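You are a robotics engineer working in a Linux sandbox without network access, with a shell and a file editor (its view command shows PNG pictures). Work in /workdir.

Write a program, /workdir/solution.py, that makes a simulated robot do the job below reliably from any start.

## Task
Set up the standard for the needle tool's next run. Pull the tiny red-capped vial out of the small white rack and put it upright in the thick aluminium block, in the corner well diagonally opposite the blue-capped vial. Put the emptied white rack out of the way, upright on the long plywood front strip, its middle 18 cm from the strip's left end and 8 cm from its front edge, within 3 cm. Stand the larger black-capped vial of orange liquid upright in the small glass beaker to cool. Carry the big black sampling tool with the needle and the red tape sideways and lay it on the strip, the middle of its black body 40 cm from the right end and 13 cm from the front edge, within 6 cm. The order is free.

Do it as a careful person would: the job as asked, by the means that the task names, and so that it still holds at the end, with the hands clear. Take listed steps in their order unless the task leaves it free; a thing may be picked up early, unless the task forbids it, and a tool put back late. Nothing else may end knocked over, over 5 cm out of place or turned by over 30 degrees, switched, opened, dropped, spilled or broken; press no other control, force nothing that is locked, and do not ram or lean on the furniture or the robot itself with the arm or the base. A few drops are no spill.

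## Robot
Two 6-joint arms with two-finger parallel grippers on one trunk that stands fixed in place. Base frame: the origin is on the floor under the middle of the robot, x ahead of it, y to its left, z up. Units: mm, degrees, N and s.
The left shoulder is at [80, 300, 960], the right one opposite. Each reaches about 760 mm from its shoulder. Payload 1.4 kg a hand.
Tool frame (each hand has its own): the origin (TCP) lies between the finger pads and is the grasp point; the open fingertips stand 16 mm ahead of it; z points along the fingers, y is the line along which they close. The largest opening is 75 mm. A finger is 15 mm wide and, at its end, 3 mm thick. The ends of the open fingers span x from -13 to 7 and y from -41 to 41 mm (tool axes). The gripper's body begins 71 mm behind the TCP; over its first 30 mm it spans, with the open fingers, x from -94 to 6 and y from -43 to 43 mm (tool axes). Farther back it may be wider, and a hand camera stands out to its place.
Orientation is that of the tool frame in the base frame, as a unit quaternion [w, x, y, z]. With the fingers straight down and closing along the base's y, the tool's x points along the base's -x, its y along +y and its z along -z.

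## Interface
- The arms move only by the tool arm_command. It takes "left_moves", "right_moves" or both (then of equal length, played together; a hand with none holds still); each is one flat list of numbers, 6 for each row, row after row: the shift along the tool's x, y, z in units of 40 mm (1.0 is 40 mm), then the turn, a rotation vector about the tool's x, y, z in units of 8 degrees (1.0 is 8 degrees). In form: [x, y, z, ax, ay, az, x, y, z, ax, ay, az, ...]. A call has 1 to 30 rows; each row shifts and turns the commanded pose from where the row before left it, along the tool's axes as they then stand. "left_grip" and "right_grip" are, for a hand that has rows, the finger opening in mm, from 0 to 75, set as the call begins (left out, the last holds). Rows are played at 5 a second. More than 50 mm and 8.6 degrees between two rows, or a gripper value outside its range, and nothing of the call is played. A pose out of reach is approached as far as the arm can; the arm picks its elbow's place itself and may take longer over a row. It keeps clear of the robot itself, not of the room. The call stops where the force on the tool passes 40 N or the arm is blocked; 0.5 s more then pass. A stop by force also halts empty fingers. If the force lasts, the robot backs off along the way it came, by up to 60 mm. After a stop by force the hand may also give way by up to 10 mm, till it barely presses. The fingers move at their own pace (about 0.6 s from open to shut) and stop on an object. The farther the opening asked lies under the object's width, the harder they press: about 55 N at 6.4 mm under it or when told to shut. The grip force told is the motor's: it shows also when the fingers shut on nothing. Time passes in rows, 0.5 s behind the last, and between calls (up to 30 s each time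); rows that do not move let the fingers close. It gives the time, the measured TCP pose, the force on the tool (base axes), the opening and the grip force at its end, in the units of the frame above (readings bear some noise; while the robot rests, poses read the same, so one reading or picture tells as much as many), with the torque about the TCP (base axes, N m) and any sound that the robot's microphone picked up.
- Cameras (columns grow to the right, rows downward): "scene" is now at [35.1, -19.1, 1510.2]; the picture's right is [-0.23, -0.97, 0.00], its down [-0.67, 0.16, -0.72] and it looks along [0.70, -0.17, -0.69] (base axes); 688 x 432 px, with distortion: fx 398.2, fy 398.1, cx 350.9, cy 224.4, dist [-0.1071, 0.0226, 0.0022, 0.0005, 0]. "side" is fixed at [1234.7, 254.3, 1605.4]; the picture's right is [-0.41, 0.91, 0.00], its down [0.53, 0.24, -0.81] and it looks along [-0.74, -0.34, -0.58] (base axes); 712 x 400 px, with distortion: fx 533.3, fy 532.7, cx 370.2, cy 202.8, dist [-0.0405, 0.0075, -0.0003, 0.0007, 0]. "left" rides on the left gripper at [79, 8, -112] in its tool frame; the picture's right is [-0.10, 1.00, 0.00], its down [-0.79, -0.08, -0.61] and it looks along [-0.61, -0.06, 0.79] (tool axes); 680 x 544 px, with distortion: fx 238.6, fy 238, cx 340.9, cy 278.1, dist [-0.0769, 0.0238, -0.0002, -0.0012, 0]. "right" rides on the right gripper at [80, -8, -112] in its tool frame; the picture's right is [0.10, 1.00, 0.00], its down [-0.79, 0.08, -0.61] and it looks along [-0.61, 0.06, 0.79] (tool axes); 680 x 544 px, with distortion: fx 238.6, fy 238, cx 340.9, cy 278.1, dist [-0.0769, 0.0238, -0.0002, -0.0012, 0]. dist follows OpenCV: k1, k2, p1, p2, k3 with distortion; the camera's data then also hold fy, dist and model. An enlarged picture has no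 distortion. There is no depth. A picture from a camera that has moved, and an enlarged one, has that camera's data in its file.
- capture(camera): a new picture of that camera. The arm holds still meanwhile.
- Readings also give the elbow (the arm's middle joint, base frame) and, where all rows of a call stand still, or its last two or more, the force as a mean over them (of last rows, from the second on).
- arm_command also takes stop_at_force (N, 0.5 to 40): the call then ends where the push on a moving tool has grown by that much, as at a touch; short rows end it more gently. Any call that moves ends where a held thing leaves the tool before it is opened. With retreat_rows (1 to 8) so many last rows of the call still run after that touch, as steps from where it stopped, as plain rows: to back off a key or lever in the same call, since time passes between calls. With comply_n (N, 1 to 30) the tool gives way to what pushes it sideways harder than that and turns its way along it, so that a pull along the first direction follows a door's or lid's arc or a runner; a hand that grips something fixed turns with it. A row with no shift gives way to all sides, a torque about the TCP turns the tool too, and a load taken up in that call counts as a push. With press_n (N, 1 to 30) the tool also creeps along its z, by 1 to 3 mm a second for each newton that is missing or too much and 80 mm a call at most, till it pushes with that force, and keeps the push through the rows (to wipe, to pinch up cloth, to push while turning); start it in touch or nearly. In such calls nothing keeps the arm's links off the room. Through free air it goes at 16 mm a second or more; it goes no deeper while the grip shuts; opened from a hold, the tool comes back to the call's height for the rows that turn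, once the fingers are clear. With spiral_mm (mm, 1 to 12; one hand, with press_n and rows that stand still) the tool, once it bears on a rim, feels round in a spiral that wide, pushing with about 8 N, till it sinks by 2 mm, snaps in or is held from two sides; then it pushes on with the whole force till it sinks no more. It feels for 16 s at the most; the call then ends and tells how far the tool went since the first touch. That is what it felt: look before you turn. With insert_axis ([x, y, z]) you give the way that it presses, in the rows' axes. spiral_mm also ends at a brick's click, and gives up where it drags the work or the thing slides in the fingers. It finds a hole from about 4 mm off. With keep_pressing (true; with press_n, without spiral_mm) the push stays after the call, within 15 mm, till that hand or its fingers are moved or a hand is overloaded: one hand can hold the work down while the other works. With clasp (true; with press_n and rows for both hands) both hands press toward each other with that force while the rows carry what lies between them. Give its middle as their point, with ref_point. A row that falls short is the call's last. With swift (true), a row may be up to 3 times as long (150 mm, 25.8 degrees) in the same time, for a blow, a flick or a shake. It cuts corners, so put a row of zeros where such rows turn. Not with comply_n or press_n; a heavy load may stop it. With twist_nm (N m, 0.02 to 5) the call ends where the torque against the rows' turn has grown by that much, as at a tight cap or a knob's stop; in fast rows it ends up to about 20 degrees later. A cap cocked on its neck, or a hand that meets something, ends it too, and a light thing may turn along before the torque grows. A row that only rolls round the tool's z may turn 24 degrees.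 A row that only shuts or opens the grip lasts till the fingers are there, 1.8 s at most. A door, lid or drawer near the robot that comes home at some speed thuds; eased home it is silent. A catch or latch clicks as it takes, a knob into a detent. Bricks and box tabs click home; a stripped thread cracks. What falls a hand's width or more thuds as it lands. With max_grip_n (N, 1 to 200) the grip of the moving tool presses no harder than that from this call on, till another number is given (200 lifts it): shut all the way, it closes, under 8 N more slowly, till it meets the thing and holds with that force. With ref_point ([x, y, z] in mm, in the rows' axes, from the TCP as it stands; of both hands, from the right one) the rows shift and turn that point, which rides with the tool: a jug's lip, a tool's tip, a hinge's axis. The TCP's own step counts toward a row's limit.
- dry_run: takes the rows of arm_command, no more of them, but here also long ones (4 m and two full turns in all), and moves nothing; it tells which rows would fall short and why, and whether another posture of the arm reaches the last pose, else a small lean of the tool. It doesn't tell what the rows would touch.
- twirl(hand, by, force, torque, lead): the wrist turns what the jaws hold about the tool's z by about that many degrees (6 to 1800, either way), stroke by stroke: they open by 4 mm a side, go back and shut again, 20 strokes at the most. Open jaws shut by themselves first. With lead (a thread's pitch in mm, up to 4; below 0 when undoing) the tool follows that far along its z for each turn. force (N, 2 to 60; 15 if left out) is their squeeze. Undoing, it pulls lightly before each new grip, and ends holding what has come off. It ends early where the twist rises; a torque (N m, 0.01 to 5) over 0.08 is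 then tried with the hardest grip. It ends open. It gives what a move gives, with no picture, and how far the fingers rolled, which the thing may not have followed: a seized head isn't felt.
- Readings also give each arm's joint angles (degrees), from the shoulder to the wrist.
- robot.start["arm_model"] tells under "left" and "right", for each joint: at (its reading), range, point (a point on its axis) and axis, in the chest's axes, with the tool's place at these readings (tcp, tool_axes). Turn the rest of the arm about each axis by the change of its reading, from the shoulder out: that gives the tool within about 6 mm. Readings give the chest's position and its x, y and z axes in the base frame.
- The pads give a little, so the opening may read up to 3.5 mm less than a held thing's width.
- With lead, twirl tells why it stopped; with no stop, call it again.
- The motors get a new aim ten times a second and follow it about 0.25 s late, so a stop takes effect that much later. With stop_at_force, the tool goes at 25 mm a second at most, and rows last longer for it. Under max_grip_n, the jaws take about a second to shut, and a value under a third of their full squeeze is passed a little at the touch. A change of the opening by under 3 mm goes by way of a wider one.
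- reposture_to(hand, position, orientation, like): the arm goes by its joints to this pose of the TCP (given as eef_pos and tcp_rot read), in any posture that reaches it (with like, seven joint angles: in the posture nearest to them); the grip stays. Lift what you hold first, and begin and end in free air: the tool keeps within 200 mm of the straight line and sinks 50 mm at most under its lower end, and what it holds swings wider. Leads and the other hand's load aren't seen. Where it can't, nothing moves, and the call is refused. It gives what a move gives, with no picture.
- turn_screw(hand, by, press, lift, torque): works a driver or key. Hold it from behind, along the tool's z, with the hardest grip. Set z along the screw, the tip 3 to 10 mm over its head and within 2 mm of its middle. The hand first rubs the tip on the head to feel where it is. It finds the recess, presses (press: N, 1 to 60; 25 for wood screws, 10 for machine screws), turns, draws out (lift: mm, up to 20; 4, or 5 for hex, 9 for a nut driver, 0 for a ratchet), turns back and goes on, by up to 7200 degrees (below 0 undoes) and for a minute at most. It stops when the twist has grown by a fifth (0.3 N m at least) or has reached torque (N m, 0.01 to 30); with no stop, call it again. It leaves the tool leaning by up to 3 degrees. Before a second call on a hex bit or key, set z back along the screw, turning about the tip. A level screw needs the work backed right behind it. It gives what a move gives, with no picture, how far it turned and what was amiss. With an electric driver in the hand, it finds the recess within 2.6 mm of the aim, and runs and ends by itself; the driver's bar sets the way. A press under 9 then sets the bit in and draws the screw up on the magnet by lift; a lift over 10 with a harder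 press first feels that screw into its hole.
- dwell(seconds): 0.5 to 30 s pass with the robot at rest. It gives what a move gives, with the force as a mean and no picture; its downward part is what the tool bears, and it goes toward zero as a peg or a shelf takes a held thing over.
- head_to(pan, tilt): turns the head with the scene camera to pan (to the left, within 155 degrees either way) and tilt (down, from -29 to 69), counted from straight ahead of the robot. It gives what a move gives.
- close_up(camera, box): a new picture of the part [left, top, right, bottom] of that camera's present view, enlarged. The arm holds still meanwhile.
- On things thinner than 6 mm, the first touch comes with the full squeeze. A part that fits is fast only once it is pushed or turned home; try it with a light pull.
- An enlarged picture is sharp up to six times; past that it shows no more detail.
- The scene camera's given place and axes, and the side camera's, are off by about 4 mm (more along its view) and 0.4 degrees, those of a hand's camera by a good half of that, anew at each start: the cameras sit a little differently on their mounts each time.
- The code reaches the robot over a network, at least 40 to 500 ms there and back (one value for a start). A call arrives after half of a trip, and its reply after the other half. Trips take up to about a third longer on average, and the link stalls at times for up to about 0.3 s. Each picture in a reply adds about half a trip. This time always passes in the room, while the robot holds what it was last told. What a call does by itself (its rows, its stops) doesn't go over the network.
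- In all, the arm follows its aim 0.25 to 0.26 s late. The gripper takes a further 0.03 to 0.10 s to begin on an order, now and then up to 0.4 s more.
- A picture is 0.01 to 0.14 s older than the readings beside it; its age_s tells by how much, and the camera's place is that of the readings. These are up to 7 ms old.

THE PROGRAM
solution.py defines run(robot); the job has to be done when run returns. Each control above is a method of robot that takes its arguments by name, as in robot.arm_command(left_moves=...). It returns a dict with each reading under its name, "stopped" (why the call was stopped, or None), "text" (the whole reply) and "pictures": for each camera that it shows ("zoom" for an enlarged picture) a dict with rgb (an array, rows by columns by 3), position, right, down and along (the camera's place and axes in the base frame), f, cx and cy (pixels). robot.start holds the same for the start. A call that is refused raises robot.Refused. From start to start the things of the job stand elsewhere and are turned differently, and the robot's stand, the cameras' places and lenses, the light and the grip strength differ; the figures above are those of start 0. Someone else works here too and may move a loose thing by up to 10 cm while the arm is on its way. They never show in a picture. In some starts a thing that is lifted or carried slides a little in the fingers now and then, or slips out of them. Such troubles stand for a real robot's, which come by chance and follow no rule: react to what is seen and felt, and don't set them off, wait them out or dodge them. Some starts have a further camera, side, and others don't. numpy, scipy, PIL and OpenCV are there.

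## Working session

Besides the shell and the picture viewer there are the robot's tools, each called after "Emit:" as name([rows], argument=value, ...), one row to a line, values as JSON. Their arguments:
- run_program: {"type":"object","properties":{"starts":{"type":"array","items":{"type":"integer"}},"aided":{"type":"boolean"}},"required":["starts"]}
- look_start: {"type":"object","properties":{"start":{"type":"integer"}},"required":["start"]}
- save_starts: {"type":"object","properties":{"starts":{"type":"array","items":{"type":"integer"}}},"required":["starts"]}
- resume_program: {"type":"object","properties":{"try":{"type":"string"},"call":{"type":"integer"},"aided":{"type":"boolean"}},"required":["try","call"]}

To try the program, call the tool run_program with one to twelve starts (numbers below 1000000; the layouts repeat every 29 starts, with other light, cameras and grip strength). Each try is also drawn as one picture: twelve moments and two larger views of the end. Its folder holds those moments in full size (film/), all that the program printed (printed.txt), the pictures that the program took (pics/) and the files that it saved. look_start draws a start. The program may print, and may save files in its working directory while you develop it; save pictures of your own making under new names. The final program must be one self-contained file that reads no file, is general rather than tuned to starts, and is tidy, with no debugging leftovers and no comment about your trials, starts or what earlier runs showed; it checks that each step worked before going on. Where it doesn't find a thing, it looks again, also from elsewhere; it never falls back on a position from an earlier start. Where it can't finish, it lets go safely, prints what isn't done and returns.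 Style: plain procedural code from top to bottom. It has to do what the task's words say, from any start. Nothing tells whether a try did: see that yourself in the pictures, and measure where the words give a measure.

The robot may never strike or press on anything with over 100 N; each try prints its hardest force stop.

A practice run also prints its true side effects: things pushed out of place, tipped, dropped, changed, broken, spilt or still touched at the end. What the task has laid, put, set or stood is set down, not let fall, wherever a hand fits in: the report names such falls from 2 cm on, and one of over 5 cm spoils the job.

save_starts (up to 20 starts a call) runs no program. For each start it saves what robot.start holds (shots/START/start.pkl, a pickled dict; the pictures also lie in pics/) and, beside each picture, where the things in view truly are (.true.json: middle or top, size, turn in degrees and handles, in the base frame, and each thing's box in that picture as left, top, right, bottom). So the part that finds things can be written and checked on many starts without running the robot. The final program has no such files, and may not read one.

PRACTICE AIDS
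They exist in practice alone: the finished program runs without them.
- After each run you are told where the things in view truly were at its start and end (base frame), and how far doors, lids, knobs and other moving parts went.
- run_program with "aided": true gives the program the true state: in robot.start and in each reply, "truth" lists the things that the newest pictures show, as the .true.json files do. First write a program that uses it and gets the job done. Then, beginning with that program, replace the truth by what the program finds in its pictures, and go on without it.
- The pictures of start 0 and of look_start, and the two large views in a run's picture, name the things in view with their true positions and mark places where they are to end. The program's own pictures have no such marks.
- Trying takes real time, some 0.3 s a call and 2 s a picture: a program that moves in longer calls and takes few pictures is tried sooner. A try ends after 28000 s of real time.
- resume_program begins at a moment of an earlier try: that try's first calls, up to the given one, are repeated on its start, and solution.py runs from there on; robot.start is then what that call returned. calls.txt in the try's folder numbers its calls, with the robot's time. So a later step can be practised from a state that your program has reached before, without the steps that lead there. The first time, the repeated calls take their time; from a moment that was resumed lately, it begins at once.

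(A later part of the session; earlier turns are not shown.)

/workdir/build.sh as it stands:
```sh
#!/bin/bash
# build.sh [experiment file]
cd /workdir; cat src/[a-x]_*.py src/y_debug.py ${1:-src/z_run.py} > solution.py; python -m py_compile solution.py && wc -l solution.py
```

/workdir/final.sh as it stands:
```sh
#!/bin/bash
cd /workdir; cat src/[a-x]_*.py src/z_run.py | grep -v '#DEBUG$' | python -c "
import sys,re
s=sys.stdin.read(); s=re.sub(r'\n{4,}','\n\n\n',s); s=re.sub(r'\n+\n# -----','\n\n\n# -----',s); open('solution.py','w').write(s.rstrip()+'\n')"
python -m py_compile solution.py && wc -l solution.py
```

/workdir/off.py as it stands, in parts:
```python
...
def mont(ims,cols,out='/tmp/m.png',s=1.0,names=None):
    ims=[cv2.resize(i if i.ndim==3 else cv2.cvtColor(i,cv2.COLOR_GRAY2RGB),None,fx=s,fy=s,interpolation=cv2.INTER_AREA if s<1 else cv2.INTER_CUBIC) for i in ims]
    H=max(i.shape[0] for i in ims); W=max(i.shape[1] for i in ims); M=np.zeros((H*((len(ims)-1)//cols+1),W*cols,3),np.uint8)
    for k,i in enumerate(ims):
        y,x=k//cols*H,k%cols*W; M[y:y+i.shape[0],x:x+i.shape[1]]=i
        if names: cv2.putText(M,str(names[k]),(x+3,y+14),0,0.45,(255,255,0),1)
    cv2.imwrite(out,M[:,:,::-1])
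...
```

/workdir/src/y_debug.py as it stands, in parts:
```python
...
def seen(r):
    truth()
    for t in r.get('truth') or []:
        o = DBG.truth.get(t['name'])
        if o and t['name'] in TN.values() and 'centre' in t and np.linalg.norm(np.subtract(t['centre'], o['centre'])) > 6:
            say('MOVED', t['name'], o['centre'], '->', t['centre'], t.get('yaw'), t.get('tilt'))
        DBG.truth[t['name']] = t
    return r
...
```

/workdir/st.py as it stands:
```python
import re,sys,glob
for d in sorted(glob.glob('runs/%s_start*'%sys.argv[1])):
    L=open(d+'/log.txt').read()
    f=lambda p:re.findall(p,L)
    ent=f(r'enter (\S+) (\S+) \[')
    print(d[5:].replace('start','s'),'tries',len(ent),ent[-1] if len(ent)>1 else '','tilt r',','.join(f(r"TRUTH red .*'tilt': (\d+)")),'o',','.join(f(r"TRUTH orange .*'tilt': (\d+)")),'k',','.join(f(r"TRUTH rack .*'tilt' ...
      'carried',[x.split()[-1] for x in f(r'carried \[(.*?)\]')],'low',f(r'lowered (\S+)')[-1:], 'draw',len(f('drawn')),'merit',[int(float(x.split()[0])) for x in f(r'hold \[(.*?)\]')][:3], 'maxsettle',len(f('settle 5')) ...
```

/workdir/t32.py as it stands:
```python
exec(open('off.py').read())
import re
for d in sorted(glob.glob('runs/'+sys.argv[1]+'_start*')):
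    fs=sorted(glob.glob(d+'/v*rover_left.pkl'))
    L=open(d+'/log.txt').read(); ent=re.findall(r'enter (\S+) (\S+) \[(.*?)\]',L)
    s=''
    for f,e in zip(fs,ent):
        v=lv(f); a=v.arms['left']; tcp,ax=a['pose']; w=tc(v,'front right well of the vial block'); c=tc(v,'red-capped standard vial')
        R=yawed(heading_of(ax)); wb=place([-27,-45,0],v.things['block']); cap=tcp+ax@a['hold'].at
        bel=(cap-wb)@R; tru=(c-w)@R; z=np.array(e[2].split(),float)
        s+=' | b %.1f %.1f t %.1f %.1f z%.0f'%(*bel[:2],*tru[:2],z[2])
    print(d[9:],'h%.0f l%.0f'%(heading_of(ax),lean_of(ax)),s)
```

Emit:
run_program(starts=[101,102,103,104,105,106,107,108,109,110,111,112])

```text
start 101: the program ran to its end; ended at 412 s after 191 calls; force stops 0; side effects: none; picture: runs/031_start101/film.png
truly, at the start (base frame, mm): red-capped standard vial middle [617.0, 426.0, 926.0], turned -90.0 degrees; front right well of the vial block top [673.0, 95.0, 926.0], turned -90.0 degrees; reaction vial middle [580.0, 220.0, 942.0], turned -90.0 degrees; small beaker middle [584.0, 111.0, 944.0], turned -66.0 degrees; white vial rack middle [653.0, 408.0, 915.0], turned -90.0 degrees; plywood front strip top [671.0, -85.0, 907.0], turned -90.0 degrees; needle sampling tool middle [683.0, -182.0, 948.0], turned -11.0 degrees; syringe plunger middle [642.0, -121.0, 931.0], slid to 0.0 (shut 0.0, open 30.0); solvent vial middle [678.0, -123.0, 961.0], turned -11.0 degrees; solvent vial cap middle [679.0, -117.0, 961.0], turned -11.0 degrees; solvent vial middle [730.0, -133.0, 961.0], turned -11.0 degrees; vial cap middle [617.0, 426.0, 942.0], turned -90.0 degrees; solvent vial cap middle [731.0, -127.0, 961.0], turned -11.0 degrees
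truly, at the end (base frame, mm): red-capped standard vial middle [673.0, 95.0, 942.0], turned -141.0 degrees; front right well of the vial block top [673.0, 95.0, 926.0], turned -90.0 degrees; reaction vial middle [589.0, 109.0, 946.0], turned -101.0 degrees; small beaker middle [584.0, 111.0, 944.0], turned -66.0 degrees; white vial rack middle [619.0, 371.0, 915.0], turned -90.0 degrees; plywood front strip top [671.0, -85.0, 907.0], turned -90.0 degrees; needle sampling tool middle [644.0, -350.0, 948.0], turned 0.0 degrees
truly, parts that move: syringe plunger slides from 0 (shut) to 30 (open) mm: 0 at the start, 0 to 0 on the way, 0 at the end; hotplate power switch turns from -12 (shut) to 12 (open) degrees: 12 at the start, 12 to 12 on the way, 12 at the end; heat knob turns from 0 (shut) to 270 (open) degrees: 0 at the start, 0 to 0 on the way, 0 at the end
All is done.

start 102: the program ran to its end; ended at 549 s after 209 calls; force stops 0; side effects: none; picture: runs/031_start102/film.png
truly, at the start (base frame, mm): red-capped standard vial middle [644.0, 380.0, 926.0], turned -90.0 degrees; front right well of the vial block top [673.0, 45.0, 926.0], turned -90.0 degrees; reaction vial middle [580.0, 170.0, 942.0], turned -90.0 degrees; small beaker middle [569.0, 57.0, 944.0], turned -33.0 degrees; white vial rack middle [680.0, 362.0, 915.0], turned -90.0 degrees; plywood front strip top [671.0, -135.0, 907.0], turned -90.0 degrees; needle sampling tool middle [707.0, -237.0, 948.0], turned 19.0 degrees; syringe plunger middle [641.0, -205.0, 931.0], slid to 0.0 (shut 0.0, open 30.0); solvent vial middle [673.0, -189.0, 961.0], turned 19.0 degrees; solvent vial cap middle [671.0, -183.0, 961.0], turned 19.0 degrees; solvent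 vial middle [724.0, -172.0, 961.0], turned 19.0 degrees; solvent vial cap middle [722.0, -166.0, 961.0], turned 19.0 degrees; vial cap middle [644.0, 380.0, 942.0], turned -90.0 degrees; lab wipe cloth middle [703.0, 698.0, 872.0]
truly, at the end (base frame, mm): front right well of the vial block top [674.0, 45.0, 926.0], turned -90.0 degrees; reaction vial middle [574.0, 53.0, 946.0], turned -102.0 degrees; small beaker middle [569.0, 57.0, 944.0], turned -33.0 degrees; white vial rack middle [620.0, 324.0, 915.0], turned -90.0 degrees; plywood front strip top [671.0, -135.0, 907.0], turned -90.0 degrees; needle sampling tool middle [647.0, -405.0, 948.0], turned 0.0 degrees
truly, parts that move: syringe plunger slides from 0 (shut) to 30 (open) mm: 0 at the start, 0 to 0 on the way, 0 at the end; chromatograph power switch turns from -12 (shut) to 12 (open) degrees: 12 at the start, 12 to 12 on the way, 12 at the end; heat knob turns from 0 (shut) to 270 (open) degrees: 0 at the start, 0 to 0 on the way, 0 at the end; hotplate power switch turns from -12 (shut) to 12 (open) degrees: 12 at the start, 12 to 12 on the way, 12 at the end
All is done.

start 103: the program ran to its end; ended at 303 s after 155 calls; force stops 0; side effects: none; picture: runs/031_start103/film.png
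truly, at the start (base frame, mm): red-capped standard vial middle [550.0, 406.0, 926.0], turned -90.0 degrees; front right well of the vial block top [573.0, 95.0, 926.0], turned -90.0 degrees; reaction vial middle [480.0, 220.0, 942.0], turned -90.0 degrees; small beaker middle [470.0, 47.0, 944.0], turned 126.0 degrees; white vial rack middle [586.0, 388.0, 915.0], turned -90.0 degrees; plywood front strip top [571.0, -85.0, 907.0], turned -90.0 degrees; needle sampling tool middle [560.0, -200.0, 948.0], turned 180.0 degrees; solvent vial cap middle [523.0, -263.0, 961.0], turned 180.0 degrees; solvent vial middle [523.0, -257.0, 961.0], turned 180.0 degrees; solvent vial cap middle [576.0, -263.0, 961.0], turned 180.0 degrees; solvent vial middle [576.0, -257.0, 961.0], turned 180.0 degrees; vial cap middle [550.0, 406.0, 942.0], turned -90.0 degrees; lab wipe cloth middle [603.0, 748.0, 872.0]; reaction vial cap middle [480.0, 220.0, 975.0], turned -90.0 degrees
truly, at the end (base frame, mm): front right well of the vial block top [573.0, 95.0, 926.0], turned -90.0 degrees; reaction vial middle [473.0, 41.0, 946.0], turned -111.0 degrees; small beaker middle [470.0, 47.0, 944.0], turned 125.0 degrees; white vial rack middle [521.0, 371.0, 915.0], turned -90.0 degrees; plywood front strip top [571.0, -85.0, 907.0], turned -90.0 degrees; needle sampling tool middle [587.0, -301.0, 948.0], turned -180.0 degrees; solvent vial cap middle [550.0, -364.0, 961.0], turned -179.0 degrees; solvent vial middle [550.0, -358.0, 961.0], turned -179.0 degrees; solvent vial cap middle [604.0, -364.0, 961.0], turned -180.0 degrees; solvent vial middle [604.0, -358.0, 961.0], turned -180.0 degrees
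truly, parts that move: hotplate power switch turns from -12 (shut) to 12 (open) degrees: 12 at the start, 12 to 12 on the way, 12 at the end; heat knob turns from 0 (shut) to 270 (open) degrees: 0 at the start, 0 to 0 on the way, 0 at the end; chromatograph power switch turns from -12 (shut) to 12 (open) degrees: 12 at the start, 12 to 12 on the way, 12 at the end; syringe plunger slides from 0 (shut) to 30 (open) mm: 0 at the start, 0 to 0 on the way, 0 at the end
All is done.

start 104: the program ran to its end; ended at 494 s after 221 calls; force stops 0; side effects: none; picture: runs/031_start104/film.png
truly, at the start (base frame, mm): red-capped standard vial middle [665.0, 335.0, 926.0], turned -90.0 degrees; front right well of the vial block top [623.0, 95.0, 926.0], turned -90.0 degrees; reaction vial middle [530.0, 220.0, 942.0], turned -90.0 degrees; small beaker middle [548.0, 70.0, 944.0], turned 146.0 degrees; white vial rack middle [701.0, 317.0, 915.0], turned -90.0 degrees; needle sampling tool middle [584.0, -189.0, 948.0], turned -1.0 degrees; syringe plunger middle [532.0, -137.0, 931.0], slid to 0.0 (shut 0.0, open 30.0); solvent vial middle [568.0, -132.0, 961.0], turned -1.0 degrees; solvent vial cap middle [568.0, -126.0, 961.0], turned -1.0 degrees; solvent vial middle [621.0, -133.0, 961.0], turned -1.0 degrees; solvent vial cap middle [621.0, -126.0, 961.0], turned -1.0 degrees; lab wipe cloth middle [653.0, 748.0, 872.0]; reaction vial cap middle [530.0, 220.0, 975.0], turned -90.0 degrees
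truly, at the end (base frame, mm): red-capped standard vial middle [624.0, 95.0, 942.0], turned -156.0 degrees; front right well of the vial block top [623.0, 95.0, 926.0], turned -90.0 degrees; reaction vial middle [548.0, 67.0, 946.0], turned -106.0 degrees; small beaker middle [548.0, 70.0, 944.0], turned 146.0 degrees; white vial rack middle [571.0, 380.0, 915.0], turned -90.0 degrees; plywood front strip top [621.0, -85.0, 907.0], turned -90.0 degrees; needle sampling tool middle [593.0, -357.0, 948.0], turned -1.0 degrees; syringe plunger middle [541.0, -304.0, 931.0], slid to 0.0 (shut 0.0, open 30.0)
truly, parts that move: syringe plunger slides from 0 (shut) to 30 (open) mm: 0 at the start, 0 to 0 on the way, 0 at the end; heat knob turns from 0 (shut) to 270 (open) degrees: 0 at the start, 0 to 0 on the way, 0 at the end; hotplate power switch turns from -12 (shut) to 12 (open) degrees: 12 at the start, 12 to 12 on the way, 12 at the end; stir knob turns from 0 (shut) to 270 (open) degrees: 0 at the start, 0 to 0 on the way, 0 at the end; chromatograph power switch turns from -12 (shut) to 12 (open) degrees: 12 at the start, 12 to 12 on the way, 12 at the end
All is done.

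start 105: the program ran to its end; ended at 349 s after 171 calls; force stops 0; side effects: none; picture: runs/031_start105/film.png
truly, at the start (base frame, mm): front right well of the vial block top [623.0, 145.0, 926.0], turned -90.0 degrees; reaction vial middle [530.0, 270.0, 942.0], turned -90.0 degrees; small beaker middle [532.0, 181.0, 944.0], turned 161.0 degrees; white vial rack middle [704.0, 309.0, 915.0], turned -90.0 degrees; plywood front strip top [621.0, -35.0, 907.0], turned -90.0 degrees; needle sampling tool middle [584.0, -115.0, 948.0], turned -179.0 degrees; reaction vial cap middle [530.0, 270.0, 975.0], turned -90.0 degrees; solvent vial cap middle [548.0, -178.0, 961.0], turned -179.0 degrees; aluminum vial block middle [650.0, 190.0, 927.0], turned -90.0 degrees; vial cap middle [668.0, 327.0, 942.0], turned -90.0 degrees; solvent vial middle [548.0, -172.0, 961.0], turned -179.0 degrees; sample vial middle [677.0, 235.0, 942.0], turned -90.0 degrees; vial cap middle [677.0, 235.0, 958.0], turned -90.0 degrees; solvent vial cap middle [601.0, -178.0, 961.0], turned -179.0 degrees; solvent vial middle [601.0, -171.0, 961.0], turned -179.0 degrees; syringe plunger middle [637.0, -166.0, 931.0], slid to 0.0 (shut 0.0, open 30.0)
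truly, at the end (base frame, mm): front right well of the vial block top [623.0, 145.0, 926.0], turned -90.0 degrees; reaction vial middle [535.0, 177.0, 946.0], turned -100.0 degrees; small beaker middle [532.0, 181.0, 944.0], turned 161.0 degrees; white vial rack middle [571.0, 426.0, 915.0], turned -89.0 degrees; plywood front strip top [621.0, -35.0, 907.0], turned -90.0 degrees; needle sampling tool middle [638.0, -252.0, 948.0], turned -179.0 degrees
truly, parts that move: syringe plunger slides from 0 (shut) to 30 (open) mm: 0 at the start, 0 to 0 on the way, 0 at the end; hotplate power switch turns from -12 (shut) to 12 (open) degrees: 12 at the start, 12 to 12 on the way, 12 at the end; heat knob turns from 0 (shut) to 270 (open) degrees: 0 at the start, 0 to 0 on the way, 0 at the end; stir knob turns from 0 (shut) to 270 (open) degrees: 0 at the start, 0 to 0 on the way, 0 at the end
All is done.

start 106: the program ran to its end; ended at 377 s after 185 calls; force stops 0; side effects: none; picture: runs/031_start106/film.png
truly, at the start (base frame, mm): red-capped standard vial middle [570.0, 461.0, 926.0], turned -90.0 degrees; front right well of the vial block top [623.0, 145.0, 926.0], turned -90.0 degrees; reaction vial middle [530.0, 270.0, 942.0], turned -90.0 degrees; small beaker middle [526.0, 153.0, 944.0], turned -70.0 degrees; white vial rack middle [606.0, 443.0, 915.0], turned -90.0 degrees; plywood front strip top [621.0, -35.0, 907.0], turned -90.0 degrees; needle sampling tool middle [624.0, -122.0, 948.0], turned 8.0 degrees; syringe plunger middle [565.0, -78.0, 931.0], slid to 0.0 (shut 0.0, open 30.0); solvent vial middle [600.0, -68.0, 961.0], turned 8.0 degrees; solvent vial cap middle [599.0, -62.0, 961.0], turned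 8.0 degrees; solvent vial middle [653.0, -61.0, 961.0], turned 8.0 degrees; vial cap middle [570.0, 461.0, 942.0], turned -90.0 degrees; solvent vial cap middle [652.0, -54.0, 961.0], turned 8.0 degrees; reaction vial cap middle [530.0, 270.0, 975.0], turned -90.0 degrees
truly, at the end (base frame, mm): red-capped standard vial middle [624.0, 145.0, 942.0], turned -139.0 degrees; front right well of the vial block top [623.0, 145.0, 926.0], turned -90.0 degrees; reaction vial middle [529.0, 151.0, 946.0], turned -104.0 degrees; small beaker middle [526.0, 153.0, 944.0], turned -70.0 degrees; white vial rack middle [567.0, 419.0, 915.0], turned -90.0 degrees; plywood front strip top [621.0, -35.0, 907.0], turned -90.0 degrees; needle sampling tool middle [602.0, -297.0, 948.0], turned 0.0 degrees
truly, parts that move: syringe plunger slides from 0 (shut) to 30 (open) mm: 0 at the start, 0 to 0 on the way, 0 at the end; hotplate power switch turns from -12 (shut) to 12 (open) degrees: 12 at the start, 12 to 12 on the way, 12 at the end; heat knob turns from 0 (shut) to 270 (open) degrees: 0 at the start, 0 to 0 on the way, 0 at the end
All is done.

start 107: the program ran to its end; ended at 331 s after 155 calls; force stops 0; side effects: none; picture: runs/031_start107/film.png
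truly, at the start (base frame, mm): red-capped standard vial middle [606.0, 371.0, 926.0], turned -90.0 degrees; front right well of the vial block top [573.0, 45.0, 926.0], turned -90.0 degrees; reaction vial middle [480.0, 170.0, 942.0], turned -90.0 degrees; small beaker middle [470.0, 31.0, 944.0], turned 86.0 degrees; white vial rack middle [642.0, 353.0, 915.0], turned -90.0 degrees; plywood front strip top [571.0, -135.0, 907.0], turned -90.0 degrees; needle sampling tool middle [593.0, -235.0, 948.0], turned 168.0 degrees; reaction vial cap middle [480.0, 170.0, 975.0], turned -90.0 degrees; solvent vial cap middle [544.0, -289.0, 961.0], turned 168.0 degrees; solvent vial middle [545.0, -282.0, 961.0], turned 168.0 degrees; solvent vial cap middle [595.0, -300.0, 961.0], turned 168.0 degrees; solvent vial middle [597.0, -294.0, 961.0], turned 168.0 degrees; vial cap middle [606.0, 371.0, 942.0], turned -90.0 degrees; syringe plunger middle [633.0, -297.0, 931.0], slid to 0.0 (shut 0.0, open 30.0); aluminum vial block middle [600.0, 90.0, 927.0], turned -90.0 degrees; sample vial middle [627.0, 135.0, 942.0], turned -90.0 degrees
truly, at the end (base frame, mm): front right well of the vial block top [573.0, 45.0, 926.0], turned -90.0 degrees; reaction vial middle [473.0, 28.0, 946.0], turned -106.0 degrees; small beaker middle [470.0, 31.0, 944.0], turned 86.0 degrees; white vial rack middle [523.0, 324.0, 915.0], turned -90.0 degrees; plywood front strip top [571.0, -135.0, 907.0], turned -90.0 degrees; needle sampling tool middle [590.0, -353.0, 948.0], turned -180.0 degrees; solvent vial cap middle [553.0, -416.0, 961.0], turned -179.0 degrees; solvent vial middle [553.0, -410.0, 961.0], turned -179.0 degrees; solvent vial cap middle [605.0, -416.0, 961.0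], turned -180.0 degrees; solvent vial middle [605.0, -410.0, 961.0], turned -180.0 degrees; lab wipe cloth middle [603.0, 698.0, 872.0]
truly, parts that move: syringe plunger slides from 0 (shut) to 30 (open) mm: 0 at the start, 0 to 0 on the way, 0 at the end; hotplate power switch turns from -12 (shut) to 12 (open) degrees: 12 at the start, 12 to 12 on the way, 12 at the end; chromatograph power switch turns from -12 (shut) to 12 (open) degrees: 12 at the start, 12 to 12 on the way, 12 at the end; heat knob turns from 0 (shut) to 270 (open) degrees: 0 at the start, 0 to 0 on the way, 0 at the end
All is done.

start 108: the program ran to its end; ended at 338 s after 163 calls; force stops 0; side effects: none; picture: runs/031_start108/film.png
truly, at the start (base frame, mm): red-capped standard vial middle [475.0, 342.0, 926.0], turned -90.0 degrees; front right well of the vial block top [573.0, 95.0, 926.0], turned -90.0 degrees; reaction vial middle [480.0, 220.0, 942.0], turned -90.0 degrees; small beaker middle [509.0, 98.0, 944.0], turned 72.0 degrees; white vial rack middle [511.0, 324.0, 915.0], turned -90.0 degrees; plywood front strip top [571.0, -85.0, 907.0], turned -90.0 degrees; needle sampling tool middle [553.0, -209.0, 948.0], turned 170.0 degrees; solvent vial cap middle [506.0, -265.0, 961.0], turned 170.0 degrees; solvent vial middle [507.0, -258.0, 961.0], turned 170.0 degrees; solvent vial cap middle [558.0, -274.0, 961.0], turned 170.0 degrees; solvent vial middle [559.0, -268.0, 961.0], turned 170.0 degrees; vial cap middle [475.0, 342.0, 942.0], turned -90.0 degrees; lab wipe cloth middle [603.0, 748.0, 872.0]; reaction vial cap middle [480.0, 220.0, 975.0], turned -90.0 degrees
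truly, at the end (base frame, mm): red-capped standard vial middle [574.0, 95.0, 942.0], turned -120.0 degrees; front right well of the vial block top [573.0, 95.0, 926.0], turned -90.0 degrees; reaction vial middle [506.0, 94.0, 946.0], turned -100.0 degrees; small beaker middle [507.0, 97.0, 944.0], turned 76.0 degrees; white vial rack middle [520.0, 371.0, 915.0], turned -90.0 degrees; plywood front strip top [571.0, -85.0, 907.0], turned -90.0 degrees; needle sampling tool middle [593.0, -295.0, 948.0], turned 180.0 degrees; solvent vial cap middle [555.0, -358.0, 961.0], turned 180.0 degrees; solvent vial middle [555.0, -351.0, 961.0], turned 180.0 degrees; solvent vial cap middle [608.0, -358.0, 961.0], turned 180.0 degrees
truly, parts that move: hotplate power switch turns from -12 (shut) to 12 (open) degrees: 12 at the start, 12 to 12 on the way, 12 at the end; stir knob turns from 0 (shut) to 270 (open) degrees: 0 at the start, 0 to 0 on the way, 0 at the end; syringe plunger slides from 0 (shut) to 30 (open) mm: 0 at the start, 0 to 0 on the way, 0 at the end
All is done.

start 109: the program ran to its end; ended at 414 s after 191 calls; force stops 0; side effects: none; picture: runs/031_start109/film.png
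truly, at the start (base frame, mm): red-capped standard vial middle [650.0, 479.0, 926.0], turned -90.0 degrees; front right well of the vial block top [623.0, 145.0, 926.0], turned -90.0 degrees; reaction vial middle [530.0, 270.0, 942.0], turned -90.0 degrees; small beaker middle [519.0, 153.0, 944.0], turned 15.0 degrees; white vial rack middle [686.0, 461.0, 915.0], turned -90.0 degrees; plywood front strip top [621.0, -35.0, 907.0], turned -90.0 degrees; needle sampling tool middle [658.0, -157.0, 948.0], turned 10.0 degrees; syringe plunger middle [597.0, -116.0, 931.0], slid to 0.0 (shut 0.0, open 30.0); solvent vial middle [632.0, -104.0, 961.0], turned 10.0 degrees; solvent vial cap middle [631.0, -98.0, 961.0], turned 10.0 degrees; solvent vial middle [684.0, -95.0, 961.0], turned 10.0 degrees; solvent vial cap middle [683.0, -88.0, 961.0], turned 10.0 degrees; vial cap middle [650.0, 479.0, 942.0], turned -90.0 degrees; reaction vial cap middle [530.0, 270.0, 975.0], turned -90.0 degrees; lab wipe cloth middle [653.0, 798.0, 872.0]
truly, at the end (base frame, mm): front right well of the vial block top [623.0, 145.0, 926.0], turned -90.0 degrees; reaction vial middle [523.0, 150.0, 946.0], turned -104.0 degrees; small beaker middle [519.0, 153.0, 944.0], turned 15.0 degrees; white vial rack middle [569.0, 415.0, 915.0], turned -90.0 degrees; plywood front strip top [621.0, -35.0, 907.0], turned -90.0 degrees; needle sampling tool middle [595.0, -304.0, 948.0], turned 0.0 degrees
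truly, parts that move: syringe plunger slides from 0 (shut) to 30 (open) mm: 0 at the start, 0 to 0 on the way, -0 at the end; chromatograph power switch turns from -12 (shut) to 12 (open) degrees: 12 at the start, 12 to 12 on the way, 12 at the end; heat knob turns from 0 (shut) to 270 (open) degrees: 0 at the start, 0 to 0 on the way, 0 at the end; purge key slides from 0 (shut) to 2 (open) mm: -0 at the start, -0 to -0 on the way, -0 at the end; hotplate power switch turns from -12 (shut) to 12 (open) degrees: 12 at the start, 12 to 12 on the way, 12 at the end
All is done.

start 110: the program ran to its end; ended at 329 s after 164 calls; force stops 0; side effects: none; picture: runs/031_start110/film.png
truly, at the start (base frame, mm): red-capped standard vial middle [686.0, 367.0, 926.0], turned -90.0 degrees; front right well of the vial block top [623.0, 95.0, 926.0], turned -90.0 degrees; reaction vial middle [530.0, 220.0, 942.0], turned -90.0 degrees; small beaker middle [545.0, 148.0, 944.0], turned -98.0 degrees; white vial rack middle [722.0, 349.0, 915.0], turned -90.0 degrees; plywood front strip top [621.0, -85.0, 907.0], turned -90.0 degrees; needle sampling tool middle [610.0, -154.0, 948.0], turned 177.0 degrees; solvent vial cap middle [570.0, -215.0, 961.0], turned 177.0 degrees; solvent vial middle [570.0, -209.0, 961.0], turned 177.0 degrees; solvent vial cap middle [623.0, -218.0, 961.0], turned 177.0 degrees; solvent vial middle [623.0, -211.0, 961.0], turned 177.0 degrees; syringe plunger middle [660.0, -208.0, 931.0], slid to 0.0 (shut 0.0, open 30.0); lab wipe cloth middle [653.0, 748.0, 872.0]
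truly, at the end (base frame, mm): front right well of the vial block top [623.0, 95.0, 926.0], turned -90.0 degrees; reaction vial middle [547.0, 149.0, 946.0], turned -71.0 degrees; small beaker middle [545.0, 148.0, 944.0], turned -98.0 degrees; white vial rack middle [571.0, 368.0, 915.0], turned -90.0 degrees; plywood front strip top [621.0, -85.0, 907.0], turned -90.0 degrees; needle sampling tool middle [637.0, -294.0, 948.0], turned -180.0 degrees; solvent vial cap middle [600.0, -357.0, 961.0], turned -180.0 degrees
truly, parts that move: syringe plunger slides from 0 (shut) to 30 (open) mm: 0 at the start, 0 to 0 on the way, 0 at the end; hotplate power switch turns from -12 (shut) to 12 (open) degrees: 12 at the start, 12 to 12 on the way, 12 at the end; heat knob turns from 0 (shut) to 270 (open) degrees: 0 at the start, 0 to 0 on the way, 0 at the end; chromatograph power switch turns from -12 (shut) to 12 (open) degrees: 12 at the start, 12 to 12 on the way, 12 at the end; stir knob turns from 0 (shut) to 270 (open) degrees: 0 at the start, 0 to 0 on the way, 0 at the end
All is done.

start 111: the program ran to its end; ended at 303 s after 157 calls; force stops 0; side effects: none; picture: runs/031_start111/film.png
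truly, at the start (base frame, mm): red-capped standard vial middle [578.0, 305.0, 926.0], turned -90.0 degrees; front right well of the vial block top [573.0, 95.0, 926.0], turned -90.0 degrees; reaction vial middle [480.0, 220.0, 942.0], turned -90.0 degrees; small beaker middle [503.0, 133.0, 944.0], turned 46.0 degrees; white vial rack middle [614.0, 287.0, 915.0], turned -90.0 degrees; needle sampling tool middle [567.0, -152.0, 948.0], turned -176.0 degrees; reaction vial cap middle [480.0, 220.0, 975.0], turned -90.0 degrees; solvent vial cap middle [534.0, -217.0, 961.0], turned -176.0 degrees; solvent vial middle [534.0, -211.0, 961.0], turned -176.0 degrees; solvent vial cap middle [587.0, -214.0, 961.0], turned -176.0 degrees; solvent vial middle [587.0, -207.0, 961.0], turned -176.0 degrees; syringe plunger middle [622.0, -200.0, 931.0], slid to 0.0 (shut 0.0, open 30.0); aluminum vial block middle [600.0, 140.0, 927.0], turned -90.0 degrees; sample vial middle [627.0, 185.0, 942.0], turned -90.0 degrees
truly, at the end (base frame, mm): red-capped standard vial middle [574.0, 94.0, 942.0], turned -121.0 degrees; front right well of the vial block top [573.0, 95.0, 926.0], turned -90.0 degrees; reaction vial middle [503.0, 131.0, 946.0], turned -100.0 degrees; small beaker middle [503.0, 133.0, 944.0], turned 46.0 degrees; white vial rack middle [520.0, 369.0, 915.0], turned -90.0 degrees; plywood front strip top [571.0, -85.0, 907.0], turned -90.0 degrees; needle sampling tool middle [592.0, -300.0, 948.0], turned -180.0 degrees; solvent vial cap middle [554.0, -363.0, 961.0], turned -179.0 degrees; solvent vial middle [554.0, -357.0, 961.0], turned -179.0 degrees; solvent vial cap middle [607.0, -363.0, 961.0], turned -179.0 degrees
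truly, parts that move: syringe plunger slides from 0 (shut) to 30 (open) mm: 0 at the start, 0 to 0.1 on the way, 0 at the end; hotplate power switch turns from -12 (shut) to 12 (open) degrees: 12 at the start, 12 to 12 on the way, 12 at the end; heat knob turns from 0 (shut) to 270 (open) degrees: 0 at the start, 0 to 0 on the way, 0 at the end; stir knob turns from 0 (shut) to 270 (open) degrees: 0 at the start, 0 to 0 on the way, 0 at the end
All is done.

start 112: the program ran to its end; ended at 332 s after 165 calls; force stops 0; side effects: none; picture: runs/031_start112/film.png
truly, at the start (base frame, mm): red-capped standard vial middle [641.0, 414.0, 926.0], turned -90.0 degrees; front right well of the vial block top [623.0, 145.0, 926.0], turned -90.0 degrees; reaction vial middle [530.0, 270.0, 942.0], turned -90.0 degrees; small beaker middle [518.0, 184.0, 944.0], turned 82.0 degrees; white vial rack middle [677.0, 396.0, 915.0], turned -90.0 degrees; plywood front strip top [621.0, -35.0, 907.0], turned -90.0 degrees; needle sampling tool middle [638.0, -171.0, 948.0], turned 161.0 degrees; solvent vial cap middle [583.0, -219.0, 961.0], turned 161.0 degrees; solvent vial middle [585.0, -213.0, 961.0], turned 161.0 degrees; solvent vial cap middle [633.0, -236.0, 961.0], turned 161.0 degrees; solvent vial middle [635.0, -230.0, 961.0], turned 161.0 degrees; syringe plunger middle [671.0, -236.0, 931.0], slid to 0.0 (shut 0.0, open 30.0); vial cap middle [641.0, 414.0, 942.0], turned -90.0 degrees; reaction vial cap middle [530.0, 270.0, 975.0], turned -90.0 degrees; lab wipe cloth middle [653.0, 798.0, 872.0]
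truly, at the end (base frame, mm): front right well of the vial block top [623.0, 145.0, 926.0], turned -90.0 degrees; reaction vial middle [523.0, 182.0, 946.0], turned -101.0 degrees; small beaker middle [518.0, 184.0, 944.0], turned 82.0 degrees; white vial rack middle [567.0, 419.0, 915.0], turned -90.0 degrees; plywood front strip top [621.0, -35.0, 907.0], turned -90.0 degrees; needle sampling tool middle [639.0, -256.0, 948.0], turned -180.0 degrees
truly, parts that move: syringe plunger slides from 0 (shut) to 30 (open) mm: 0 at the start, 0 to 0 on the way, 0 at the end; hotplate power switch turns from -12 (shut) to 12 (open) degrees: 12 at the start, 12 to 12 on the way, 12 at the end; heat knob turns from 0 (shut) to 270 (open) degrees: 0 at the start, 0 to 0 on the way, 0 at the end; stir knob turns from 0 (shut) to 270 (open) degrees: 0 at the start, 0 to 0 on the way, 0 at the end; chromatograph power switch turns from -12 (shut) to 12 (open) degrees: 12 at the start, 12 to 12 on the way, 12 at the end
All is done.
```

```bash
cd /workdir; ls runs/031_start102/pics | tail -14 | tr '\n' ' '; tail -12 runs/031_start102/calls.txt | cut -c1-110; cat > endv.py <<'E'
exec(open('off.py').read())
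import json
ims=[];nm=[]
for d in sorted(glob.glob('runs/%s_start*'%sys.argv[1])):
    fs=sorted(glob.glob(d+'/pics/*zoom*.png'))
    f=fs[-2]
    ims.append(cv2.imread(f)[:,:,::-1]); nm.append(d.split('start')[1])
mont(ims,4,s=0.45,names=nm)
E
python endv.py 031
```

```text
232_scene.json 232_scene.png 234_scene.json 234_scene.png 236_scene.json 236_scene.png 237_zoom.json 237_zoom.png 239_scene.json 239_scene.png 241_scene.json 241_scene.png 242_zoom.json 242_zoom.png 198 532.5 s head_to
199 533.1 s capture
200 535.9 s head_to
201 536.5 s capture
202 539.5 s head_to
203 540.1 s capture
204 540.9 s close_up
205 543.3 s head_to
206 543.9 s capture
207 546.5 s head_to
208 547.0 s capture
209 548.1 s close_up
```

View /tmp/m.png

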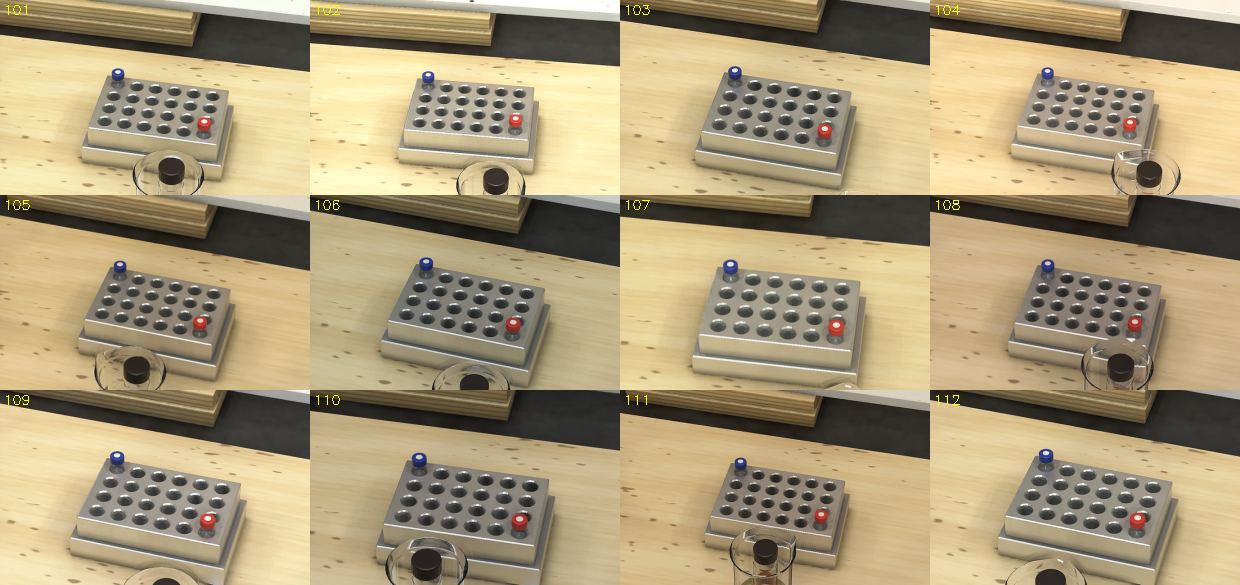

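```bash
cd /workdir; cp solution.py old/final_1.py; sed -i "s/np.linalg.norm(np.subtract(t\['centre'\], o\['centre'\])) > 6:/np.linalg.norm(np.subtract(t['centre'], o['centre'])) > (0.5 if 'beaker' in t['name'] else 6):/" src/y_debug.py; ./build.sh
```

```text
1421 solution.py
```

Emit:
run_program(starts=[102,104,108], aided=true)

```text
start 102: the program ran to its end; ended at 463 s after 187 calls; force stops 0; side effects: none; picture: runs/032_start102/film.png
truly, at the start (base frame, mm): red-capped standard vial middle [644.0, 380.0, 926.0], turned -90.0 degrees; front right well of the vial block top [673.0, 45.0, 926.0], turned -90.0 degrees; reaction vial middle [580.0, 170.0, 942.0], turned -90.0 degrees; small beaker middle [569.0, 57.0, 944.0], turned -33.0 degrees; white vial rack middle [680.0, 362.0, 915.0], turned -90.0 degrees; plywood front strip top [671.0, -135.0, 907.0], turned -90.0 degrees; needle sampling tool middle [707.0, -237.0, 948.0], turned 19.0 degrees; syringe plunger middle [641.0, -205.0, 931.0], slid to 0.0 (shut 0.0, open 30.0); solvent vial middle [673.0, -189.0, 961.0], turned 19.0 degrees; solvent vial cap middle [671.0, -183.0, 961.0], turned 19.0 degrees; solvent vial middle [724.0, -172.0, 961.0], turned 19.0 degrees; solvent vial cap middle [722.0, -166.0, 961.0], turned 19.0 degrees; vial cap middle [644.0, 380.0, 942.0], turned -90.0 degrees; lab wipe cloth middle [703.0, 698.0, 872.0]
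truly, at the end (base frame, mm): red-capped standard vial middle [673.0, 45.0, 942.0], turned -126.0 degrees; front right well of the vial block top [673.0, 45.0, 926.0], turned -90.0 degrees; reaction vial middle [573.0, 55.0, 946.0], turned -101.0 degrees; small beaker middle [569.0, 57.0, 944.0], turned -33.0 degrees; white vial rack middle [620.0, 321.0, 915.0], turned -90.0 degrees; plywood front strip top [671.0, -135.0, 907.0], turned -90.0 degrees; needle sampling tool middle [646.0, -403.0, 948.0], turned 0.0 degrees
truly, parts that move: syringe plunger slides from 0 (shut) to 30 (open) mm: 0 at the start, 0 to 0 on the way, 0 at the end; chromatograph power switch turns from -12 (shut) to 12 (open) degrees: 12 at the start, 12 to 12 on the way, 12 at the end; heat knob turns from 0 (shut) to 270 (open) degrees: 0 at the start, 0 to 0 on the way, 0 at the end; hotplate power switch turns from -12 (shut) to 12 (open) degrees: 12 at the start, 12 to 12 on the way, 12 at the end
All is done.

start 104: the program ran to its end; ended at 403 s after 194 calls; force stops 0; side effects: none; picture: runs/032_start104/film.png
truly, at the start (base frame, mm): red-capped standard vial middle [665.0, 335.0, 926.0], turned -90.0 degrees; front right well of the vial block top [623.0, 95.0, 926.0], turned -90.0 degrees; reaction vial middle [530.0, 220.0, 942.0], turned -90.0 degrees; small beaker middle [548.0, 70.0, 944.0], turned 146.0 degrees; white vial rack middle [701.0, 317.0, 915.0], turned -90.0 degrees; needle sampling tool middle [584.0, -189.0, 948.0], turned -1.0 degrees; syringe plunger middle [532.0, -137.0, 931.0], slid to 0.0 (shut 0.0, open 30.0); solvent vial middle [568.0, -132.0, 961.0], turned -1.0 degrees; solvent vial cap middle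 [568.0, -126.0, 961.0], turned -1.0 degrees; solvent vial middle [621.0, -133.0, 961.0], turned -1.0 degrees; solvent vial cap middle [621.0, -126.0, 961.0], turned -1.0 degrees; lab wipe cloth middle [653.0, 748.0, 872.0]; reaction vial cap middle [530.0, 220.0, 975.0], turned -90.0 degrees
truly, at the end (base frame, mm): red-capped standard vial middle [623.0, 95.0, 942.0], turned -156.0 degrees; front right well of the vial block top [623.0, 95.0, 926.0], turned -90.0 degrees; reaction vial middle [550.0, 65.0, 946.0], turned -106.0 degrees; small beaker middle [548.0, 70.0, 944.0], turned 145.0 degrees; white vial rack middle [569.0, 378.0, 915.0], turned -90.0 degrees; plywood front strip top [621.0, -85.0, 907.0], turned -90.0 degrees; needle sampling tool middle [591.0, -355.0, 948.0], turned 0.0 degrees; syringe plunger middle [539.0, -303.0, 931.0], slid to 0.0 (shut 0.0, open 30.0)
truly, parts that move: syringe plunger slides from 0 (shut) to 30 (open) mm: 0 at the start, 0 to 0 on the way, 0 at the end; heat knob turns from 0 (shut) to 270 (open) degrees: 0 at the start, 0 to 0 on the way, 0 at the end; hotplate power switch turns from -12 (shut) to 12 (open) degrees: 12 at the start, 12 to 12 on the way, 12 at the end; stir knob turns from 0 (shut) to 270 (open) degrees: 0 at the start, 0 to 0 on the way, 0 at the end; chromatograph power switch turns from -12 (shut) to 12 (open) degrees: 12 at the start, 12 to 12 on the way, 12 at the end
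All is done.

start 108: the program ran to its end; ended at 321 s after 160 calls; force stops 0; side effects: none; picture: runs/032_start108/film.png
truly, at the start (base frame, mm): red-capped standard vial middle [475.0, 342.0, 926.0], turned -90.0 degrees; front right well of the vial block top [573.0, 95.0, 926.0], turned -90.0 degrees; reaction vial middle [480.0, 220.0, 942.0], turned -90.0 degrees; small beaker middle [509.0, 98.0, 944.0], turned 72.0 degrees; white vial rack middle [511.0, 324.0, 915.0], turned -90.0 degrees; plywood front strip top [571.0, -85.0, 907.0], turned -90.0 degrees; needle sampling tool middle [553.0, -209.0, 948.0], turned 170.0 degrees; solvent vial cap middle [506.0, -265.0, 961.0], turned 170.0 degrees; solvent vial middle [507.0, -258.0, 961.0], turned 170.0 degrees; solvent vial cap middle [558.0, -274.0, 961.0], turned 170.0 degrees; solvent vial middle [559.0, -268.0, 961.0], turned 170.0 degrees; vial cap middle [475.0, 342.0, 942.0], turned -90.0 degrees; lab wipe cloth middle [603.0, 748.0, 872.0]; reaction vial cap middle [480.0, 220.0, 975.0], turned -90.0 degrees
truly, at the end (base frame, mm): red-capped standard vial middle [573.0, 95.0, 942.0], turned -120.0 degrees; front right well of the vial block top [573.0, 95.0, 926.0], turned -90.0 degrees; reaction vial middle [511.0, 92.0, 946.0], turned -99.0 degrees; small beaker middle [507.0, 97.0, 944.0], turned 74.0 degrees; white vial rack middle [521.0, 368.0, 915.0], turned -90.0 degrees; plywood front strip top [571.0, -85.0, 907.0], turned -90.0 degrees; needle sampling tool middle [595.0, -295.0, 948.0], turned 179.0 degrees; solvent vial cap middle [557.0, -357.0, 961.0], turned 179.0 degrees; solvent vial middle [557.0, -351.0, 961.0], turned 179.0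 degrees; solvent vial cap middle [610.0, -358.0, 961.0], turned 179.0 degrees
truly, parts that move: hotplate power switch turns from -12 (shut) to 12 (open) degrees: 12 at the start, 12 to 12 on the way, 12 at the end; stir knob turns from 0 (shut) to 270 (open) degrees: 0 at the start, 0 to 0 on the way, 0 at the end; syringe plunger slides from 0 (shut) to 30 (open) mm: 0 at the start, 0 to 0 on the way, 0 at the end
All is done.
```

```bash
cd /workdir; python st.py 032; python t32.py 032; grep -h -B2 "MOVED small" runs/032_start108/log.txt | cut -c1-110; grep -h -E "held_at|sight (rack|block)| hold " runs/032_start10[24]/log.txt | cut -c1-90 | grep -v "hold \[2[34]"
```

```text
032_s102 tries 1  tilt r 1,3 o 1,1 k 1 carried ['21.5'] low ['-4'] draw 1 merit [25, 24, 25] maxsettle 0
032_s104 tries 3 ('-1.80', '-2.00') tilt r 1,1,1,1 o 1,1 k 2 carried ['8.3'] low ['0'] draw 0 merit [25, 26, 24] maxsettle 2
032_s108 tries 1  tilt r 1,1 o 1,2 k 1 carried ['24.3'] low ['-4'] draw 0 merit [25, 6, 24] maxsettle 0
start102 h-28 l54  | b -1.8 -0.4 t -0.4 -1.4 z15
start104 h-62 l52  | b -1.7 -0.0 t -0.8 2.7 z20 | b -1.7 0.8 t -0.8 2.7 z19 | b -1.8 -2.0 t 0.0 0.0 z5
start108 h-24 l40  | b -1.6 -0.1 t 0.4 -0.9 z9
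91 TRUTH orange vial {'centre': [510.0, 95.0, 947.0], 'yaw': -103.0, 'tilt': 2}
91 TRUTH beaker {'centre': [509.0, 98.0, 944.0], 'yaw': 72.0, 'tilt': 0}
95 MOVED small beaker [509.0, 98.0, 944.0] -> [507.0, 97.0, 944.0] 75.00 0
61 hold [ 25.5  46.  -13.8]
95 held_at [ 1.7 -0.5  8. ]
161 sight rack [ 4.5 -0.3  2.9] yaw 0.2 0.90 shift [15.5 -7.7  8.5]
169 sight rack [ 1.5 -2.3  0.4] yaw 0.2 0.90 shift [ 17.  -10.    8.9]
180 held_at [ 1.7 -0.4  7.6]
192 sight block [-8.6  4.6 -1.9] yaw -0.1 0.70 shift [ 8.4 -5.4  7. ]
204 sight block [-0.9 -1.3  0.6] yaw 0.1 0.69 shift [ 7.4 -6.7  7.6]
244 hold [25.  46.   0.3]
244 hold [25.  46.   0.3]
244 hold [25.  46.   0.3]
262 sight rack [ 7.7 -1.8  0.3] yaw -0.1 1.00 shift [15.1 -8.5  7.9]
268 sight rack [ 1.1 -0.1  1.8] yaw -0.1 0.98 shift [16.1 -8.6  9.7]
279 held_at [ 7.5  0.2 17.4]
47 hold [25.5 46.  -9.3]
79 held_at [0.3 0.1 7.4]
111 hold [26.1 52.   3.8]
130 sight rack [9.3 3.3 4.6] yaw 0.8 0.89 shift [15.5 -5.2  8.7]
137 sight rack [ 1.4 -1.4 -0.9] yaw -0.1 0.79 shift [16.9 -6.6  7.8]
154 held_at [ 2.8 -0.1  8.4]
165 sight block [-9.9 -2.  -3.3] yaw 0.1 0.58 shift [ 7.  -8.6  4.6]
181 sight block [ 0.9 -0.8  3.8] yaw -0.1 0.59 shift [ 7.9 -9.4  8.4]
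262 hold [14.4 52.  -0.2]
276 sight rack [ 7.7  4.  -0.5] yaw 0.2 0.98 shift [15.6 -5.4  7.9]
286 sight rack [ 0.6 -1.3 -0.8] yaw 0.0 0.82 shift [16.2 -6.7  7.1]
291 held_at [ 4.5 -0.7 15.1]
```

```bash
cd /workdir && ls && ./final.sh && cmp solution.py old/final_1.py && echo SAME && wc -l solution.py && ls src
```

```text
__pycache__
build.sh
e10.py
e11.py
e4.py
e5.py
e6.py
e7.py
e8.py
e9.py
endv.py
final.sh
lg.sh
lib.py
mont.py
off.py
old
pics
runs
shots
solution.py
src
st.py
start0
t1.py
t10.py
t11.py
t12.py
t13.py
t14.py
t15.py
t16.py
t17.py
t18.py
t19.py
t2.py
t20.py
t21.py
t22.py
t23.py
t24.py
t25.py
t26.py
t27.py
t28.py
t29.py
t3.py
t30.py
t31.py
t32.py
t33.py
t34.py
t4.py
t5.py
t6.py
t7.py
t8.py
t9.py
tabl.py
vm.py
1317 solution.py
SAME
1317 solution.py
a_head.py
b_geom.py
c_move.py
d_cam.py
e_models.py
f_match.py
g_find.py
h_plan.py
m_hold.py
n_steps.py
o_tool.py
y_debug.py
z_run.py
```

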